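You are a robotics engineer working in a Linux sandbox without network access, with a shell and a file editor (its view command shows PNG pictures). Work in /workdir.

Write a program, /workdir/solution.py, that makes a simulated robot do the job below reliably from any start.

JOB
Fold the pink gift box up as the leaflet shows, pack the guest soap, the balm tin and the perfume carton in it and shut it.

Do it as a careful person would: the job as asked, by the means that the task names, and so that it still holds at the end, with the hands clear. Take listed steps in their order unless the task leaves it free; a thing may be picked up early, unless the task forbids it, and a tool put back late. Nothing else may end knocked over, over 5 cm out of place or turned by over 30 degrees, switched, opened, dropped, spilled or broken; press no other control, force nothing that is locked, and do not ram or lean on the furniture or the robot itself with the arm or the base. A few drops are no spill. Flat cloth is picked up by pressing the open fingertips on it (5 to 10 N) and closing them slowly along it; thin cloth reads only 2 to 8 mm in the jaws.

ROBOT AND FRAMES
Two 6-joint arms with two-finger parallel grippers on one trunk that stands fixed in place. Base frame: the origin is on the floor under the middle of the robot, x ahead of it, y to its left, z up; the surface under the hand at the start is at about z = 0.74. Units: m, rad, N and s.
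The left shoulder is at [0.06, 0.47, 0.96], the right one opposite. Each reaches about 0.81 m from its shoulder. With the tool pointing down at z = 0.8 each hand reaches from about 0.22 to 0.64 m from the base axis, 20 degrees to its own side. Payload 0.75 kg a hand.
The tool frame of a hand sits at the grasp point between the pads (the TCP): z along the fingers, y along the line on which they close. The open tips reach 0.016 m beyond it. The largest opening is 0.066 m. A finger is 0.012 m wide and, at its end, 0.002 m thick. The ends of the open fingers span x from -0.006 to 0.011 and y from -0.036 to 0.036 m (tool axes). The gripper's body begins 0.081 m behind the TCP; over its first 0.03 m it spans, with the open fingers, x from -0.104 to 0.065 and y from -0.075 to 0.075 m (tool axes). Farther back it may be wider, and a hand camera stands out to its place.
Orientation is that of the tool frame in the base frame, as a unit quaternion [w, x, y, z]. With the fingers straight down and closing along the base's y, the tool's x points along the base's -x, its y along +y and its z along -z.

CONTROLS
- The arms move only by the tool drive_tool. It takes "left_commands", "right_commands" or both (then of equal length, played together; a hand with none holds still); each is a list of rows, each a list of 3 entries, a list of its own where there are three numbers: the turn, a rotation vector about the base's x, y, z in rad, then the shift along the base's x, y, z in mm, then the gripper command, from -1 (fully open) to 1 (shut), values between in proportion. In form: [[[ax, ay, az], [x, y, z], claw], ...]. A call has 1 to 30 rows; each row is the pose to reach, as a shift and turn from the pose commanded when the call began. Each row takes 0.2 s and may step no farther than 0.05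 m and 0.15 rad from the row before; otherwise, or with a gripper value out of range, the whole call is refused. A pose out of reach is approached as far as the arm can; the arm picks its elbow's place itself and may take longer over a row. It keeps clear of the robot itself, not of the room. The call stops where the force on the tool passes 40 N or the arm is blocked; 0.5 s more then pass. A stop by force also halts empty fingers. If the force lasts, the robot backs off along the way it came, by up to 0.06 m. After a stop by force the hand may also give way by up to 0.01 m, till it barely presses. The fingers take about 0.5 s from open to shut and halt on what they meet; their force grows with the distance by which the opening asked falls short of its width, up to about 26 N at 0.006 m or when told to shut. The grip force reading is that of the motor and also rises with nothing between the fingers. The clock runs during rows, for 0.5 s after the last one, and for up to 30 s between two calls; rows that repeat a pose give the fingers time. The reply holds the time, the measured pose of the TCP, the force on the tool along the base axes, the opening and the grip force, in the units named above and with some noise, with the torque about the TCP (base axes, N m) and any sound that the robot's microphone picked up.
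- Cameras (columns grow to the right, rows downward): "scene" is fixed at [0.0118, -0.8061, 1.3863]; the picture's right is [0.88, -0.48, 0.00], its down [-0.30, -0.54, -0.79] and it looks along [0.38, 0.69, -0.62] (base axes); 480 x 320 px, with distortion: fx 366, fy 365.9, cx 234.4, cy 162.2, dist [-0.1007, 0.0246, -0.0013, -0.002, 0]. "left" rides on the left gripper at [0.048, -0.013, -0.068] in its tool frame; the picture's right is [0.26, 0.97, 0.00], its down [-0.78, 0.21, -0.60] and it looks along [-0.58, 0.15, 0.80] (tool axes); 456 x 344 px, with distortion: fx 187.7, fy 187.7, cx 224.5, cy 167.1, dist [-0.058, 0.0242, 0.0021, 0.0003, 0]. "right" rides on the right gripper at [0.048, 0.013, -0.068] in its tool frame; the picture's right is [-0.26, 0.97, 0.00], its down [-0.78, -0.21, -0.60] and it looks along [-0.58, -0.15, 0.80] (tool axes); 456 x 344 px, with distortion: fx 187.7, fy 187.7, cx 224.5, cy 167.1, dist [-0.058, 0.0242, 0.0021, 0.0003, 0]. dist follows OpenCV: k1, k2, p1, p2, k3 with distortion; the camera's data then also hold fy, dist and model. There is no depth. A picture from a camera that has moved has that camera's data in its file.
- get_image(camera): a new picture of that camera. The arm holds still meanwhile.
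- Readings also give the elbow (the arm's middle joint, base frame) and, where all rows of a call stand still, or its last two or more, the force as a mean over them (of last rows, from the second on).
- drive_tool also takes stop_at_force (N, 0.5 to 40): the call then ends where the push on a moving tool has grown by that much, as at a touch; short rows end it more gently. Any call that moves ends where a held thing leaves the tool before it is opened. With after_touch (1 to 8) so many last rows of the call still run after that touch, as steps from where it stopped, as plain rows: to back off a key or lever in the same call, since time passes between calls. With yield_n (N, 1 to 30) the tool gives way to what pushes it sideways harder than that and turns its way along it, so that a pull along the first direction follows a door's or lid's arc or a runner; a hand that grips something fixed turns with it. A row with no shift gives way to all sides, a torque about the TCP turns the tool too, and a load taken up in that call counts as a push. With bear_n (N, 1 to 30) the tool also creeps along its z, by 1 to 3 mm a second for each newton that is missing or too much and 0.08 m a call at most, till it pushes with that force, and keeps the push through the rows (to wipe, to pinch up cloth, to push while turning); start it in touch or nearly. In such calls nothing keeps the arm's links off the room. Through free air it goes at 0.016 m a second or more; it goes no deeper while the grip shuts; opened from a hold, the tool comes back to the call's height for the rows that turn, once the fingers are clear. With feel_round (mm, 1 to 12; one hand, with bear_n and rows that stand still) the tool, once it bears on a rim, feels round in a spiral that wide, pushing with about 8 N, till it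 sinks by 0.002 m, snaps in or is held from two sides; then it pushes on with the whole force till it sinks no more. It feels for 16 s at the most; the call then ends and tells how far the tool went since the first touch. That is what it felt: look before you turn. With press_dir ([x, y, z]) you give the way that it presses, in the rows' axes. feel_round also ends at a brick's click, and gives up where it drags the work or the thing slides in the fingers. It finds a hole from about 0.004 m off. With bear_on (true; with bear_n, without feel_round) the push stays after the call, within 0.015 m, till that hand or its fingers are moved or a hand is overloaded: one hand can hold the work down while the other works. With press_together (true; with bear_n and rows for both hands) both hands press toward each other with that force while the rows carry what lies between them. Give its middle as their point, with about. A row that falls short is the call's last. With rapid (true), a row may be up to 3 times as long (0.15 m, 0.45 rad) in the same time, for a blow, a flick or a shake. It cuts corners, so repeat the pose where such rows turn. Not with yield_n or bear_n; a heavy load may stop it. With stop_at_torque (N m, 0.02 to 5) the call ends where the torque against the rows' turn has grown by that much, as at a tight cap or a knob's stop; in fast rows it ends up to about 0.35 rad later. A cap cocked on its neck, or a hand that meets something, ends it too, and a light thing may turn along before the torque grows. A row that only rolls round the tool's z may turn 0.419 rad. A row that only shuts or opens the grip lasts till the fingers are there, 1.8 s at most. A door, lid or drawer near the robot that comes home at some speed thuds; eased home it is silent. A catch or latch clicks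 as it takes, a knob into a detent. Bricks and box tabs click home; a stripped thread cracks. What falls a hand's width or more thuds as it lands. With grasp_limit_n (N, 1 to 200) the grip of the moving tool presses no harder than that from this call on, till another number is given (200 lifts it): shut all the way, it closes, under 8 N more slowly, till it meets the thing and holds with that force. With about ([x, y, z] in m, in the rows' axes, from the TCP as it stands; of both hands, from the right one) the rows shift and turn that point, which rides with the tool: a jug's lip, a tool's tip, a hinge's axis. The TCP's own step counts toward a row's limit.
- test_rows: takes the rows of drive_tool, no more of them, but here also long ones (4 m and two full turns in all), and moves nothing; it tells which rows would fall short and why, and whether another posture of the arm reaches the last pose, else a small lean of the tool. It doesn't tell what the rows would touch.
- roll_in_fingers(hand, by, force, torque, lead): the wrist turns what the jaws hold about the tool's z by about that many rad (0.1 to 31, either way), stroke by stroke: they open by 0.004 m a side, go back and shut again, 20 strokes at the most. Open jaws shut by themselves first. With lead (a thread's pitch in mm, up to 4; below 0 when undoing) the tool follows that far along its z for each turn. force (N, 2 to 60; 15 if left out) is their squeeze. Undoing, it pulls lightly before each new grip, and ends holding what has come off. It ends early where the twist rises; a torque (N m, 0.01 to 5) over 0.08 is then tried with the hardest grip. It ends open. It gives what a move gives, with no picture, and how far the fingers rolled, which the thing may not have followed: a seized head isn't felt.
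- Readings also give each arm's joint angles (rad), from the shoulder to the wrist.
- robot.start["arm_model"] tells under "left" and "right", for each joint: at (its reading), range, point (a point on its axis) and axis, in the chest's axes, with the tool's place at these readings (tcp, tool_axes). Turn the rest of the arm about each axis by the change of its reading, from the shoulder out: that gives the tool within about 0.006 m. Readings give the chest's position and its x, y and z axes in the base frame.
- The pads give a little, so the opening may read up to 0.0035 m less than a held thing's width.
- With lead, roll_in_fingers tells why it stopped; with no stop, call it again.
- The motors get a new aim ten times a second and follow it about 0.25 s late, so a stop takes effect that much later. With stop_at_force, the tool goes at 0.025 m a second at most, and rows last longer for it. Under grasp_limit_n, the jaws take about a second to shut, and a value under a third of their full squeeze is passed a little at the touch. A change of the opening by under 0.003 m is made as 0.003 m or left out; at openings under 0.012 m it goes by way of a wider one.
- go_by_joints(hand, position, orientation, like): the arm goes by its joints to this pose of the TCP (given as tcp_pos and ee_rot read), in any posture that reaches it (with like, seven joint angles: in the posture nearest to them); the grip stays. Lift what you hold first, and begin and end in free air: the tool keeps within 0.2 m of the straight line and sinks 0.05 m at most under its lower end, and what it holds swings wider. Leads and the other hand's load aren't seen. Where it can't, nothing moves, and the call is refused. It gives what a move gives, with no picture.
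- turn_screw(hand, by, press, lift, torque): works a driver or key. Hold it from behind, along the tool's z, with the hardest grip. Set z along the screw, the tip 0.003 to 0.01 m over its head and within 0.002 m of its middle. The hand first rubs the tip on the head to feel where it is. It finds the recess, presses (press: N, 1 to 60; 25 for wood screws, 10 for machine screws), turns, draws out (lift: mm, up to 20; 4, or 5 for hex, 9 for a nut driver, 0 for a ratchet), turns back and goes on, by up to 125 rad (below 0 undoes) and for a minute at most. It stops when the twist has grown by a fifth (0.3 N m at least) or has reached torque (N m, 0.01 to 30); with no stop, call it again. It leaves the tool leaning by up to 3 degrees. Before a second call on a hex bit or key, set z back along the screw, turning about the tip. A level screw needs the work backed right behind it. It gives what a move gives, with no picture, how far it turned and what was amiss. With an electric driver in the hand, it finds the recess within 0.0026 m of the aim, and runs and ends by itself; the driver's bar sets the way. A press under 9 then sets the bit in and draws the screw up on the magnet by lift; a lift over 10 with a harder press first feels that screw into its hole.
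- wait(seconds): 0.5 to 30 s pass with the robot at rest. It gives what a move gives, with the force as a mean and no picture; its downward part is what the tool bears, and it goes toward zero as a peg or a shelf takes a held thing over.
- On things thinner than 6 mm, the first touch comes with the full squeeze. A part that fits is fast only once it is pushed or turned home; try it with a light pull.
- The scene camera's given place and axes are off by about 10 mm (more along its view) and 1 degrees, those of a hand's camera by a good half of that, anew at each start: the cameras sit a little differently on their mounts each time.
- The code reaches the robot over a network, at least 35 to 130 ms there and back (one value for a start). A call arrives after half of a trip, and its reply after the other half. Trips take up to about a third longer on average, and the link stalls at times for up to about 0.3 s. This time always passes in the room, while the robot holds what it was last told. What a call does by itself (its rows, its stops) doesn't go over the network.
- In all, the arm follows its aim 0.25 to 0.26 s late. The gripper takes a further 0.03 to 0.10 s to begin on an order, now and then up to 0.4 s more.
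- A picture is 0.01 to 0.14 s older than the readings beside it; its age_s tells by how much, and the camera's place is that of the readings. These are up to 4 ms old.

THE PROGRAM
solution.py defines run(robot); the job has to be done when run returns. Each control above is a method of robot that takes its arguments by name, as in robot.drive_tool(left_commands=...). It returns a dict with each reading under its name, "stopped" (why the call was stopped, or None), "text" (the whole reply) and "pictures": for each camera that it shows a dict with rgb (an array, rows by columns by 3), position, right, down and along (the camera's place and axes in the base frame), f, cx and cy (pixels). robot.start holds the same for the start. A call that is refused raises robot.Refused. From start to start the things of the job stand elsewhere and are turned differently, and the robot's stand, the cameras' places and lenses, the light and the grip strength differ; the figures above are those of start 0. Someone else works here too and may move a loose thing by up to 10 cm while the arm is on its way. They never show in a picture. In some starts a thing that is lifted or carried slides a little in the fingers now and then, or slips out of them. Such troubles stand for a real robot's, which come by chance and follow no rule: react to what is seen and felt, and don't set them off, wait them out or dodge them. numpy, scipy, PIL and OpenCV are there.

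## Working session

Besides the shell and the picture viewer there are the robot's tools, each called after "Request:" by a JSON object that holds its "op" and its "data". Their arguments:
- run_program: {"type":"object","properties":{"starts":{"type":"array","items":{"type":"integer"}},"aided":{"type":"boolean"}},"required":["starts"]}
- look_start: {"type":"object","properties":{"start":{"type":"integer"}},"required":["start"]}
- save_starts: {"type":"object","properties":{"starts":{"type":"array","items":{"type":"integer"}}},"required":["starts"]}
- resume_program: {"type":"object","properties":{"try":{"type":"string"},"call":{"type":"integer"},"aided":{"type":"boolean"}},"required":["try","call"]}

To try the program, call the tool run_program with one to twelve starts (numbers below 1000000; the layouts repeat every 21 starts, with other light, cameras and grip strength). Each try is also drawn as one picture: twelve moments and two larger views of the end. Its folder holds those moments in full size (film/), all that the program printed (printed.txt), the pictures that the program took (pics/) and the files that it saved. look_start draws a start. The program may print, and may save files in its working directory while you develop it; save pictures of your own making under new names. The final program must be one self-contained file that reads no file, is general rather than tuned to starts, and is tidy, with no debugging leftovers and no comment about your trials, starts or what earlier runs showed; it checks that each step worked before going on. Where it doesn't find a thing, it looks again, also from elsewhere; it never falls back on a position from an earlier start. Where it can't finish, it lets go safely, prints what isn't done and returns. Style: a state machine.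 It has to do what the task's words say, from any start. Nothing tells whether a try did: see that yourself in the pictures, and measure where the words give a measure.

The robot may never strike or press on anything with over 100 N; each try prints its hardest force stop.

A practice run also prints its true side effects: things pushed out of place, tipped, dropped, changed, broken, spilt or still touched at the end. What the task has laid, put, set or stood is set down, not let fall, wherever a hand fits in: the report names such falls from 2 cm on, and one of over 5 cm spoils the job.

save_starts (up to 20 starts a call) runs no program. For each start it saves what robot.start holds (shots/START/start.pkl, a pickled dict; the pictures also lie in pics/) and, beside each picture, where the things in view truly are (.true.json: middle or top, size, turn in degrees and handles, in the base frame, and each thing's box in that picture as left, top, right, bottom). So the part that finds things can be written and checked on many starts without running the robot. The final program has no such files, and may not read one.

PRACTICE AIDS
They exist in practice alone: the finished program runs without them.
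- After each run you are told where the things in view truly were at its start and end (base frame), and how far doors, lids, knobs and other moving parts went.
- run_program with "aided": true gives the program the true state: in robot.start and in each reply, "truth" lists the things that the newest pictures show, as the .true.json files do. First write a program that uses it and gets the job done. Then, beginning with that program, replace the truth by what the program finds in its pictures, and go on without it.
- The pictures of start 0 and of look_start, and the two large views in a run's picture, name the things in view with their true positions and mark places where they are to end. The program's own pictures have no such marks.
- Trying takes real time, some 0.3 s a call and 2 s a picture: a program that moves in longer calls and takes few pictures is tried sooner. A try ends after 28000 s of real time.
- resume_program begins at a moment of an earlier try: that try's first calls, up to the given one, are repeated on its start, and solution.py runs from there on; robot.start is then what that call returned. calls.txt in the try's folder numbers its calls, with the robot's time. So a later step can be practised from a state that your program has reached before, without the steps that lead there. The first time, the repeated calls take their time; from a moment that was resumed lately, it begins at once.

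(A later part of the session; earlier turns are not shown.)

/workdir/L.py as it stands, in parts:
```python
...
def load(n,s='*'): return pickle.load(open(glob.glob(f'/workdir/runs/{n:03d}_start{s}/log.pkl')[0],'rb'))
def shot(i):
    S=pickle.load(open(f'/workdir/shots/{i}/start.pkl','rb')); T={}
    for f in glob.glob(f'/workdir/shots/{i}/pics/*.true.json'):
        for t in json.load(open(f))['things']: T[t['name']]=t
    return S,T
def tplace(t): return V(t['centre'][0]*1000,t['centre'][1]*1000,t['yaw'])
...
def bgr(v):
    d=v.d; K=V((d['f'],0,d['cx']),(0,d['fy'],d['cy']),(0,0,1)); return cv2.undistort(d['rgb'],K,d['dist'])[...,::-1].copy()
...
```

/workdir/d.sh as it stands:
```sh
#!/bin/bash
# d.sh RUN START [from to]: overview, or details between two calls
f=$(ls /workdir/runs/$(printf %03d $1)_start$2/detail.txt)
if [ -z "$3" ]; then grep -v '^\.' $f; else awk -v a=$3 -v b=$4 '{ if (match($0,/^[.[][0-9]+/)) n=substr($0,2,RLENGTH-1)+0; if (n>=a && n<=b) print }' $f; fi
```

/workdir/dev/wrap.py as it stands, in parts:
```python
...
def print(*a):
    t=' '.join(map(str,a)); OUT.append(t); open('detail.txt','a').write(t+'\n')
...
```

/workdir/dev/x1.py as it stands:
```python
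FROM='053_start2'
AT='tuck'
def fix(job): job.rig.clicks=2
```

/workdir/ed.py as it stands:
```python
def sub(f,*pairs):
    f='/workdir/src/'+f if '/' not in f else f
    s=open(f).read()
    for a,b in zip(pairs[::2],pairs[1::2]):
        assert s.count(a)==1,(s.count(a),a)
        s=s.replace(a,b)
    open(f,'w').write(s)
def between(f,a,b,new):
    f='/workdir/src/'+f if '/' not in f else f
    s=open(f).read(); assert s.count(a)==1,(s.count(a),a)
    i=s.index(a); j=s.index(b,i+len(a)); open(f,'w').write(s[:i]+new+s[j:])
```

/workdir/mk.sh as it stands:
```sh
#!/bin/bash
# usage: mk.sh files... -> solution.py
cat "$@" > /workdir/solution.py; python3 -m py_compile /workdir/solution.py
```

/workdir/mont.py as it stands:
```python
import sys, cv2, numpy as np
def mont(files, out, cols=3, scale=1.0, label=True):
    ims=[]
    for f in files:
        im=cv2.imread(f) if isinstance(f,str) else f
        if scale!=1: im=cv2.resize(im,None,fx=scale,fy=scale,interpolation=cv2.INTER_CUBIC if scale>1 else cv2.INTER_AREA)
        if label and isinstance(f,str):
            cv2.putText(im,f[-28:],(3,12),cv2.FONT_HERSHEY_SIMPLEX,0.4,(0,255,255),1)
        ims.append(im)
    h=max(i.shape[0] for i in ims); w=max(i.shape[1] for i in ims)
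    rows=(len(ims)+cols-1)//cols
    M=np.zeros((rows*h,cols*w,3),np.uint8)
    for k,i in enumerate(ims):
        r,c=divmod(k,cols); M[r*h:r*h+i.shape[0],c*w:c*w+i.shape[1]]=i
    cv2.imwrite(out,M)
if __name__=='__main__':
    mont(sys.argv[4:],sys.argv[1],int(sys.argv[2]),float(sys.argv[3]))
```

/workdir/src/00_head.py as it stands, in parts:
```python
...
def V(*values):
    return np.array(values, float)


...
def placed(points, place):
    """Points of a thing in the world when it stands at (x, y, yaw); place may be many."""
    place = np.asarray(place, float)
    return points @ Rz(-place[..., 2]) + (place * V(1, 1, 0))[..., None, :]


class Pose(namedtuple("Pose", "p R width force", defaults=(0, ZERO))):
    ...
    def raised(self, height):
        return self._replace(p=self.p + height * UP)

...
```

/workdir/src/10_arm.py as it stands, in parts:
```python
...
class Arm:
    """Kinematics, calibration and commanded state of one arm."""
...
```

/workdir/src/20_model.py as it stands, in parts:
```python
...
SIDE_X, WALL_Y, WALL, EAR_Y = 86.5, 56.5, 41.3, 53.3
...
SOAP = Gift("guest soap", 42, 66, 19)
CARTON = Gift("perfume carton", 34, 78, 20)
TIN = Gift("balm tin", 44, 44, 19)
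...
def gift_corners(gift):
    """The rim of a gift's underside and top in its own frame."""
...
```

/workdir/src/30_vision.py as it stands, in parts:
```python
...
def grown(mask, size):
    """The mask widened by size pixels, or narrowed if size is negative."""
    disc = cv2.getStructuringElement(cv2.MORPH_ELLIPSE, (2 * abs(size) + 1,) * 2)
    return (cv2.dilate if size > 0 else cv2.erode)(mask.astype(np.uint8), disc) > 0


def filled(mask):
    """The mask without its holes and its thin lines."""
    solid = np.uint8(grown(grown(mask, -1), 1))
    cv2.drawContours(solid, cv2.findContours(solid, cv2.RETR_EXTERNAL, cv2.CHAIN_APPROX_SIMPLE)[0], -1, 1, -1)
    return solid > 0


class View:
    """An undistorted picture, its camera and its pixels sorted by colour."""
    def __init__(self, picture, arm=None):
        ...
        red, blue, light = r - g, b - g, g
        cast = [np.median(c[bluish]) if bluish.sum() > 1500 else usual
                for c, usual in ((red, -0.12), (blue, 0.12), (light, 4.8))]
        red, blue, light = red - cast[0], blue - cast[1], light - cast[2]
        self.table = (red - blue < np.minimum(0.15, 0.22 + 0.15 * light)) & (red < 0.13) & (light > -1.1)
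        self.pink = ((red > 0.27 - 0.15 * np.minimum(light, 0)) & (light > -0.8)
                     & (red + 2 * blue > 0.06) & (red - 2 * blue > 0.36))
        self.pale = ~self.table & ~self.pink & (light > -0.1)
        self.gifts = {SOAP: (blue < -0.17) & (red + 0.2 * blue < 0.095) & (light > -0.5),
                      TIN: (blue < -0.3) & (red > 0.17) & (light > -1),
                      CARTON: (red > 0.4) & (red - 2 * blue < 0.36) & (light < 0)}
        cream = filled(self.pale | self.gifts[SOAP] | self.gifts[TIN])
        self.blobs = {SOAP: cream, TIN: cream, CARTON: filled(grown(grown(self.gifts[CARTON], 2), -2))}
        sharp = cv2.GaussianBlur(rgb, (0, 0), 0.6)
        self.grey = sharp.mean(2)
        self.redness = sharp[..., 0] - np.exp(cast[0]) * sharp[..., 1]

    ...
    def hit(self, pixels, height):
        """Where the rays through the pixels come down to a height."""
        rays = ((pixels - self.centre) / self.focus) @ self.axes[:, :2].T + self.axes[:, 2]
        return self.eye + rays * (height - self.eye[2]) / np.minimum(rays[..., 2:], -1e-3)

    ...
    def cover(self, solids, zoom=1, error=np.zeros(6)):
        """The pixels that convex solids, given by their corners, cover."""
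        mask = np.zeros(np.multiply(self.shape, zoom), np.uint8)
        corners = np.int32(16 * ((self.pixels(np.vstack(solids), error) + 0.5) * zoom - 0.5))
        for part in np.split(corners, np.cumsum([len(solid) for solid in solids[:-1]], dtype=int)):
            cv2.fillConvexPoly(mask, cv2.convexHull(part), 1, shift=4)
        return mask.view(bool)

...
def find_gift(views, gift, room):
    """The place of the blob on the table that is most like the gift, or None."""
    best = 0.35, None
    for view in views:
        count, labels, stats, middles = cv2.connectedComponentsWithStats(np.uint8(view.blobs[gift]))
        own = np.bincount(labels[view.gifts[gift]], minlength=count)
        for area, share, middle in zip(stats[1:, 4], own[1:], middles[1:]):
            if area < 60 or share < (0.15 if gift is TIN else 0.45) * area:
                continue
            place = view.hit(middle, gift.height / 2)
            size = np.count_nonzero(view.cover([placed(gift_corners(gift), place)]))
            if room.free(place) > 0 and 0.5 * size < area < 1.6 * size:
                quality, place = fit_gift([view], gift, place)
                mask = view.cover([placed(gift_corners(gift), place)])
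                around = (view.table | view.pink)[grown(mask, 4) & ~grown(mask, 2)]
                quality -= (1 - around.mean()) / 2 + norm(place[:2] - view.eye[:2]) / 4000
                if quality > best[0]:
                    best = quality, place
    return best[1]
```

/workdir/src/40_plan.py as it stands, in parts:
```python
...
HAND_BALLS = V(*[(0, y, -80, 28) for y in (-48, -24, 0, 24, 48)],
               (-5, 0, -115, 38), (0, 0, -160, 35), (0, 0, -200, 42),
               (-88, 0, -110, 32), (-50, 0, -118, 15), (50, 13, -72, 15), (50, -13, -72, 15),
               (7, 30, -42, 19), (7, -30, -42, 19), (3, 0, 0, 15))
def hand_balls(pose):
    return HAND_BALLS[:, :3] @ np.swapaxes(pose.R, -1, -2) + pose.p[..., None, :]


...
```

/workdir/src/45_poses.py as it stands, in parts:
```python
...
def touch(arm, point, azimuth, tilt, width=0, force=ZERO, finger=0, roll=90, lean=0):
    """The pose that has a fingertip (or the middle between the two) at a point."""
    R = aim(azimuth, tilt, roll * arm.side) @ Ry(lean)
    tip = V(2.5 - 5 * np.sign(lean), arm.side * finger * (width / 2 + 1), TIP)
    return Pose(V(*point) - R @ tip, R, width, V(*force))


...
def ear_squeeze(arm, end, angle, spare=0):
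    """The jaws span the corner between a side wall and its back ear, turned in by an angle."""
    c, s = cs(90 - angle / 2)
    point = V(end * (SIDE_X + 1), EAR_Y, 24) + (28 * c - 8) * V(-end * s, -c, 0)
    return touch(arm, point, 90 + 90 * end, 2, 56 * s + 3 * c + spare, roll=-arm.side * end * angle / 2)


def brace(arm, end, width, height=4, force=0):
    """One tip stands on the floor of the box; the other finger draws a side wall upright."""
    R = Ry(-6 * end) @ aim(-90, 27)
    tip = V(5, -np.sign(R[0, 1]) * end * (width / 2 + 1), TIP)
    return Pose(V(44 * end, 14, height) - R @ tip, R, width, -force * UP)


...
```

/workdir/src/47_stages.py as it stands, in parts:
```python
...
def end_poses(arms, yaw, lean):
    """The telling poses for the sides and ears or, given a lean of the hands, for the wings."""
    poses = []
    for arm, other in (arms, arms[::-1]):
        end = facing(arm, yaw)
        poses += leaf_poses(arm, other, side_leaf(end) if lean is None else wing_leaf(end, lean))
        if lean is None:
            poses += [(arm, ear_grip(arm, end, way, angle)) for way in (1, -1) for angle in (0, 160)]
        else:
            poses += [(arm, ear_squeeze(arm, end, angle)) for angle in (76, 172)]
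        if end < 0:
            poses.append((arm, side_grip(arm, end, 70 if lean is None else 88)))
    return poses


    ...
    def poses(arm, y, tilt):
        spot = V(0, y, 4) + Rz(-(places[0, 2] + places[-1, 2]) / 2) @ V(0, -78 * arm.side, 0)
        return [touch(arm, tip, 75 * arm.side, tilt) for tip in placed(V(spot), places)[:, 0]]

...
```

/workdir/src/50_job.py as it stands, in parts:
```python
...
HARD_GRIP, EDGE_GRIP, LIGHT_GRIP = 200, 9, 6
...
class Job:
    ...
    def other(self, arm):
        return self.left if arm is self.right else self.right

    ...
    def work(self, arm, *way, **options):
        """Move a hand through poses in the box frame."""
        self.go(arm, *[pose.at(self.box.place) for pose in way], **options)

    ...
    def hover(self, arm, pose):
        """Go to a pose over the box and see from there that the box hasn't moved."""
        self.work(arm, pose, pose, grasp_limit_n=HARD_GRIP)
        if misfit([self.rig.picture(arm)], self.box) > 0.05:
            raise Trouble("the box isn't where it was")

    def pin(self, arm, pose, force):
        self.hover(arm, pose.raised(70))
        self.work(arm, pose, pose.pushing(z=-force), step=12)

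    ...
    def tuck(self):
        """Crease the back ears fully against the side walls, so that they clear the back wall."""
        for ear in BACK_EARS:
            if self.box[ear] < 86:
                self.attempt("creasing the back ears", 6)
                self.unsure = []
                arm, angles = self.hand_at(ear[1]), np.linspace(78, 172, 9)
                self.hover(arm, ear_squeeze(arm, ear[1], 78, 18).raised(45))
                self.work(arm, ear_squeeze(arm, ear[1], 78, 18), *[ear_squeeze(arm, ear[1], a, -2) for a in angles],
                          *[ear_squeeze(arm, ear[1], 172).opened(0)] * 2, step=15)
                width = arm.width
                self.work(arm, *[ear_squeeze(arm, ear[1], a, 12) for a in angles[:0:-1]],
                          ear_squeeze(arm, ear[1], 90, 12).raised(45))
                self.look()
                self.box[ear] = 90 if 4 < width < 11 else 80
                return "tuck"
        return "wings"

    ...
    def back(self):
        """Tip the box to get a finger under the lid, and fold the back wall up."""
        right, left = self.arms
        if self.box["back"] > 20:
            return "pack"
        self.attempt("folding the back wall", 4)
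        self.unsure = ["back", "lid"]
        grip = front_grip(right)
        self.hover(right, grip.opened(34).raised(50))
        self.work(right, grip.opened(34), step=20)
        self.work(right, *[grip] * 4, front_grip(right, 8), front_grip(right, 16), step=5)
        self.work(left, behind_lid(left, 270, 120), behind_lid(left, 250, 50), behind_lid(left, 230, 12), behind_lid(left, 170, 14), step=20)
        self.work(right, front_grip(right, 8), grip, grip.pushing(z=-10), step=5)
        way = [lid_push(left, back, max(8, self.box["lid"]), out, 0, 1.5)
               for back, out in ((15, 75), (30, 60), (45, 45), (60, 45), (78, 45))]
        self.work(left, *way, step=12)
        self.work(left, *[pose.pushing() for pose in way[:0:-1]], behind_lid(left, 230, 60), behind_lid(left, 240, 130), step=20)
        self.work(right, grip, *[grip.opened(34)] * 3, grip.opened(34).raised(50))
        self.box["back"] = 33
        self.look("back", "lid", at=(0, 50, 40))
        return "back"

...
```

```bash
cd /workdir && ./d.sh 55 2 310 313 | grep -v 'look\|rest' | cut -c1-150; ./d.sh 55 2 316 406 | grep  'LOOK\|lever:.*\(w+\|w-\|flap\)=\|back:' | cut -c1-150; cat > t.py <<'E'
from L import *
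L=load(55,2)
ims=[]
for i in range(406,416):
    for c,d in L[i]['r'].get('pictures',{}).items():
        if c=='left':
            v=View(d); v.d=d; im=bgr(v); k=im//2
            for m,col in((v.table,(160,80,0)),(v.pink,(120,60,255)),(v.pale,(255,255,255)),(v.gifts[SOAP],(0,255,0)),(v.gifts[TIN],(0,220,255))): k[m]=col
            ims+=[im,k]
mont(ims[:6],'view/a.png',2,0.8)
E
python3 t.py
```

```text
.310 hovermis 0.000
.311 tuck:1739 l[-84.6 31.7 25.2] e[1.4 0.8 1.2] w5.3 | @=(235,-9,-89) be-=172
.312 tuck:1742 l[-76.8 44.8 70.1] e[0.5 1.6 1. ] w53.6 | @=(235,-7,-88) be-=92
  LOOK err[5.1 5.1 0.2] mis 0.000 s+ 94/88 be+ 90/95 be- 82/92 |
.320 lever:1575 r[96.5 158.6 10.4] e[2.6 -0.8 -1.1] w33.4 | w+=27
.321 lever:1578 r[99.9 160.5 25.9] e[0.9 1.2 -0.3] w46.0 | @=(236,-6,-88) w+=10
.324 lever:1575 r[89.4 159.5 13.5] e[0.9 0.2 -1.5] w37.4 | w+=48
.325 lever:1578 r[94.9 161. 27. ] e[-0. 1.7 0.5] w53.9 | @=(237,-3,-88) w+=20
  LOOK err[5.6 5.2 0.6] mis 0.000 s+ 93/88 w+ 18/20 |
  LOOK err[5.5 4.8 0.8] mis 0.000 s+ 93/88 w+ 96/91 |
.343 lever:1575 l[-97.4 160.1 10.1] e[-3.5 0.8 -1.3] w32.5 | @=(238,-2,-88) w-=26
.344 lever:1578 l[-99.1 160.2 25.4] e[-0.1 0.8 -0.8] w46.0 | @=(238,-5,-88) w-=9
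.347 lever:1575 l[-90.9 161.5 12.9] e[-2.4 2.2 -2.2] w36.7 | w-=41
.348 lever:1578 l[-93.8 163. 28.2] e[1.2 3.6 1.7] w53.7 | @=(239,-7,-89) w-=14
  LOOK err[4.9 6.3 1. ] mis 0.000 s+ 94/88 w+ 96/91 w- 15/14 |
  LOOK err[5.2 5.5 1. ] mis 0.000 s+ 94/88 w+ 96/91 w- 95/91 |
  LOOK err[5.7 7.1 0.5] mis 0.000 s+ 93/88 s- 91/88 w+ 96/91 w- 95/91 |
.375 lever:1575 l[3.6 215. 10.1] e[1.1 2.4 0.2] w33.1 | @=(396,-20,0) flap=26
.376 lever:1578 l[4. 217.3 25.9] e[1.5 -0. 1.3] w45.7 | @=(396,-22,0) flap=9
.379 lever:1575 l[4.7 209. 12.1] e[2.2 1.6 -1.5] w37.4 | @=(396,-21,0) flap=45
.380 lever:1578 l[4.4 213.1 26.3] e[1.9 -0.1 1.3] w52.9 | @=(397,-24,0) flap=18
  LOOK err[5.4 7.  0.4] mis 0.000 flap 18/18 s+ 93/88 w+ 96/91 w- 95/91 |
  LOOK err[4.6 6.3 0.2] mis 0.000 flap 60/59 w+ 96/91 w- 95/91 |
.396 back:1771 r[2.4 -51.7 24.5] e[-0.1 1.3 0.5] w33.9 |
.397 back:1772 r[2.4 -60.2 23.2] e[-0.1 -0.4 -1.3] w8.7 | @=(399,-26,-1) tilt=17 top=83
.398 back:1773 l[3.8 169.4 14.4] e[1.3 -0.6 0.4] w0.0 | @=(399,-25,-1)
.399 back:1774 r[1.8 -55.3 22.8] e[-0.7 -2.3 -1.2] w8.9 | @=(399,-23,-1) tilt=5 lid=8
.400 back:1777 l[2.1 70.9 84. ] e[-0.4 -0.3 -1.5] w0.0 | tilt=6 front=91 back=72
.401 back:1778 l[4.2 239.6 132.6] e[1.7 -0.4 2.6] w0.0 | tilt=2 back=30
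.402 back:1779 r[1. -52.8 72.9] e[-1.5 0.2 -1.1] w33.6 | @=(398,-21,-1) tilt=0 front=89 inner=95 lid=0
  LOOK err[6.1 7.9 0.7] mis 0.000 top 80/84 back 27/28 lid 3/0 s+ 93/89 w+ 96/91 w- 95/91 |
```

View /workdir/view/a.png

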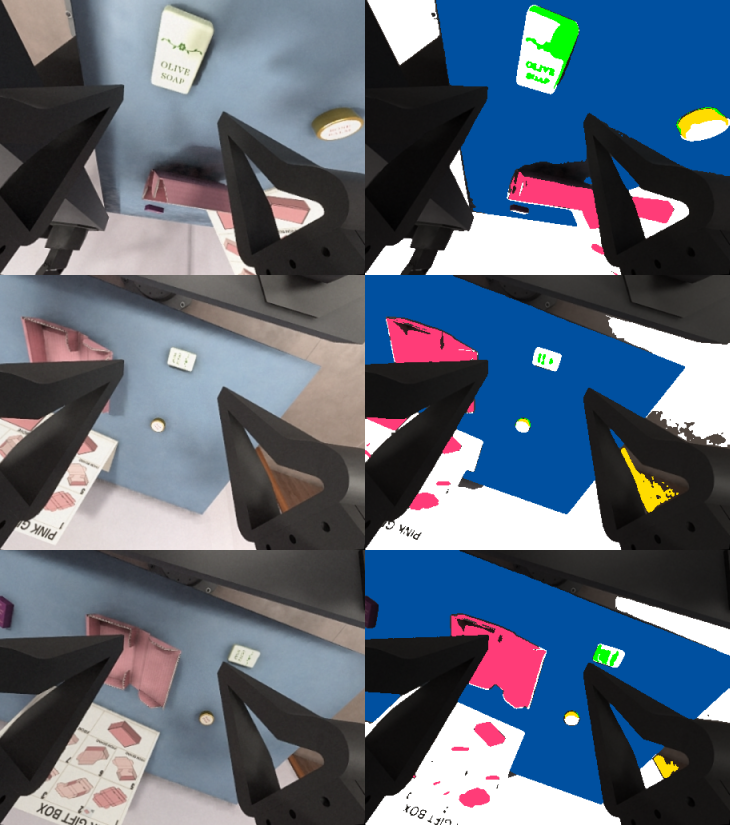

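```bash
cd /workdir && cat > t.py <<'E'
from L import *
rows=[]
def do(d,T,tag):
    v=View(d)
    rgb=cv2.undistort(np.float32(d['rgb']),V((d['f'],0,d['cx']),(0,d['fy'],d['cy']),(0,0,1)),V(*d['dist']))
    r,g,b=cv2.split(np.log(cv2.GaussianBlur(rgb,(0,0),0.8)+4))
    if v.table.sum()<3000: return
    red=r-g-np.median((r-g)[v.table]); blue=b-g-np.median((b-g)[v.table])
    n,lab,st,mid=cv2.connectedComponentsWithStats(np.uint8(v.blobs[SOAP]))
    for k in range(1,n):
        a=st[k,4]
        if a<60: continue
        p=v.hit(mid[k],10); m=lab==k
        if not(200<p[0]<750 and abs(p[1])<600): continue
        sz=np.count_nonzero(v.cover([placed(gift_corners(SOAP),p)]))
        if not .3*sz<a<1.7*sz: continue
        ar=(v.table|v.pink)[grown(m,4)&~grown(m,2)].mean()
        ds={g_:norm(p[:2]-tplace(T[g_.name])[:2]) for g_ in(SOAP,TIN) if g_.name in T}
        if len(ds)<2: continue
        w=min(ds,key=ds.get); w=w.name if ds[w]<45 else 'other' if ds[w]>90 else None
        if w and ar>.7: rows.append((w,tag,a,v.gifts[SOAP][m].mean(),v.gifts[TIN][m].mean(),red[m].mean(),blue[m].mean(),np.percentile(red[m],85),np.percentile(blue[m],15)))
for s in range(21):
    S,T=shot(s)
    for c,d in S['pictures'].items(): do(d,T,(s,c))
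for n,s in((53,2),(53,4),(53,13),(53,17),(51,7),(55,2),(54,13)):
    L=load(n,s)
    for i,l in enumerate(L[:500]):
        for c,d in l.get('r',{}).get('pictures',{}).items():
            if i<75 or i>400: do(d,l['truth'],(n,s,i,c))
pickle.dump(rows,open('view/rows.pkl','wb'))
np.set_printoptions(precision=2)
for w in('guest soap','balm tin','other'):
    X=np.array([r[2:] for r in rows if r[0]==w]); print(w,len(X))
    for j,nm in enumerate('area green gold red blue red85 blue15'.split()): print('  ',nm,np.percentile(X[:,j],[0,2,10,50,90,98,100]))
E
python3 t.py
```

```text
guest soap 123
   area [ 100.    214.64  310.    800.   5015.   6100.2  6664.  ]
   green [0.02 0.06 0.19 0.87 0.96 0.97 1.  ]
   gold [0.   0.   0.   0.   0.   0.   0.32]
   red [0.08 0.09 0.09 0.11 0.12 0.13 0.18]
   blue [-0.29 -0.28 -0.27 -0.23 -0.15 -0.13 -0.11]
   red85 [0.1  0.1  0.11 0.12 0.13 0.15 0.23]
   blue15 [-0.47 -0.31 -0.3  -0.26 -0.19 -0.16 -0.13]
balm tin 116
   area [ 113.   124.3  165.5  345.5 1953.5 4135.5 4748. ]
   green [0.   0.   0.   0.04 0.16 0.31 0.49]
   gold [0.   0.   0.08 0.27 0.46 0.53 0.56]
   red [0.13 0.14 0.16 0.19 0.22 0.23 0.24]
   blue [-0.41 -0.4  -0.34 -0.28 -0.21 -0.19 -0.18]
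   red85 [0.17 0.18 0.19 0.24 0.28 0.3  0.31]
   blue15 [-0.65 -0.63 -0.63 -0.42 -0.26 -0.23 -0.21]
other 26
   area [ 102.   103.5  131.   216.5  914.  2380.5 3656. ]
   green [0.   0.   0.   0.07 0.83 0.86 0.89]
   gold [0.   0.   0.   0.22 0.42 0.45 0.47]
   red [0.09 0.09 0.09 0.18 0.21 0.21 0.22]
   blue [-0.38 -0.36 -0.33 -0.24 -0.17 -0.17 -0.17]
   red85 [0.1  0.1  0.11 0.22 0.25 0.26 0.27]
   blue15 [-0.64 -0.63 -0.6  -0.35 -0.19 -0.18 -0.18]
```

```bash
cd /workdir && python3 - <<'E'
from ed import *
between('30_vision.py','        self.gifts = {SOAP','        self.blobs','''        olive = (blue < -0.17) & (red + 0.2 * blue < 0.095) & (light > -0.5)
        golden = (blue < -0.3) & (red > 0.17) & (light > -1)
        cream = filled(self.pale | olive | golden)
        self.gifts = {SOAP: (blue < -0.08) & (red < 0.14), TIN: (blue < -0.12) & (red > 0.14),
                      CARTON: (red > 0.4) & (red - 2 * blue < 0.36) & (light < 0)}
''')
sub('30_vision.py','(0.15 if gift is TIN else 0.45) * area','0.45 * area')
sub('45_poses.py','end * (SIDE_X + 1), EAR_Y, 24','end * SIDE_X, EAR_Y, 24',
'''def brace(arm''','''def floor_pin(arm, end):
    """The fingertips pin the floor down while the other hand works at an end."""
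    return touch(arm, (-22 * end, 5, 4), 90 * end - 90, 36)


def brace(arm''')
sub('47_stages.py','''for angle in (76, 172)]
''','''for angle in (76, 172)]
            poses.append((other, floor_pin(other, end)))
''')
sub('50_job.py','''                self.hover(arm, ear_squeeze(arm, ear[1], 78, 18).raised(45))
''','''                self.pin(self.other(arm), floor_pin(self.other(arm), ear[1]), 14)
                self.work(arm, ear_squeeze(arm, ear[1], 78, 18).raised(45), grasp_limit_n=HARD_GRIP)
''','(78, 45))]','(82, 45))]')
E
cat > t.py <<'E'
from L import *
S,_=shot(0); r,l=[Arm(h,S) for h in('right','left')]
for arm,o in((r,l),(l,r)):
  for end in(1,-1):
    for a in(78,120,172):
        A=hand_balls(ear_squeeze(arm,end,a)); B=hand_balls(floor_pin(o,end))
        D=norm(A[:,None]-B,axis=-1)-HAND_BALLS[:,3]-HAND_BALLS[:,3:]
        print(arm.name,end,a,D.min().round(),np.unravel_index(D.argmin(),D.shape)[0],A[8],end=' | ')
    print()
E
python3 t.py; python3 rooms.py
```

```text
right 1 78 10.0 8 [ 13.1  -9.7 152.9] | right 1 120 40.0 8 [ 37.6 -39.1 152. ] | right 1 172 30.0 0 [ 83.2 -56.9 150.6] | 
right -1 78 9.0 8 [-13.1  -9.7 152.9] | right -1 120 37.0 8 [-37.6 -39.1 152. ] | right -1 172 31.0 4 [-83.2 -56.9 150.6] | 
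left 1 78 9.0 8 [ 13.1  -9.7 152.9] | left 1 120 37.0 8 [ 37.6 -39.1 152. ] | left 1 172 31.0 0 [ 83.2 -56.9 150.6] | 
left -1 78 10.0 8 [-13.1  -9.7 152.9] | left -1 120 40.0 8 [-37.6 -39.1 152. ] | left -1 172 30.0 4 [-83.2 -56.9 150.6] | 
0 [-12  -2   0] [[1, 1, -3], [2, 0, 0], [1, 2]]
1 [-12  -4   0] [[1, 1, 1], [1, 0, 1], None]
2 [-8  4  0] [[-3, -1, 2], [3, -1, -1], [-1, 0]]
3 [-10   0   0] [[0, 0, 1], [-3, 0, -2], [2, -1]]
4 [-6 -2  0] [[2, 0, 0], [-2, 0, 0], [2, -2]]
5 [-12   0   0] [[1, -2, -2], [-2, 0, 1], [2, 2]]
6 [-6  2  0] [[0, -1, -2], [2, 0, 2], [2, 1]]
7 [-10   2   0] [None, [-2, 1, 0], [5, 1]]
8 [-6 -6  0] [[1, 0, 1], [2, -1, 3], [1, 0]]
9 [-8  0  0] [[2, 0, 0], [-2, -2, 4], [1, 1]]
10 [-14  -2   0] [[2, 1, 2], [3, 0, 0], [0, -1]]
11 [-4 -2  0] [[2, 0, 0], None, [3, 0]]
12 [-6  0  0] [[-1, 1, -1], [4, 1, 1], [1, 4]]
13 [-8  2  0] [[-1, -2, 0], [1, 0, 0], [1, 0]]
14 [ -8 -18   5] [[-1, -1, 0], None, [-1, 0]]
15 [-6  2  0] [[0, -2, -4], [-2, -1, 0], [2, -2]]
16 [-6  0  0] [[0, 0, 1], [0, 1, 1], [1, 0]]
17 [-6  0  0] [[3, 0, -2], [1, 0, -1], [5, 0]]
18 [-4  0  0] [[1, -1, 2], [-1, -2, 4], [-1, -1]]
19 [-10   0   0] [None, [-2, 1, -4], [4, 0]]
20 [-8  6 -1] [[-1, -1, 0], [2, 1, -1], [-3, 4]]
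```

```bash
cd /workdir && python3 - <<'E'
from ed import *
sub('45_poses.py','(-22 * end, 5, 4), 90 * end - 90, 36','(-22 * end, 24, 4), 90 * end - 90, 38')
E
echo "" > dev/x1.py && ./mk.sh src/*.py dev/wrap.py dev/x1.py
```

```text
(no output)
```

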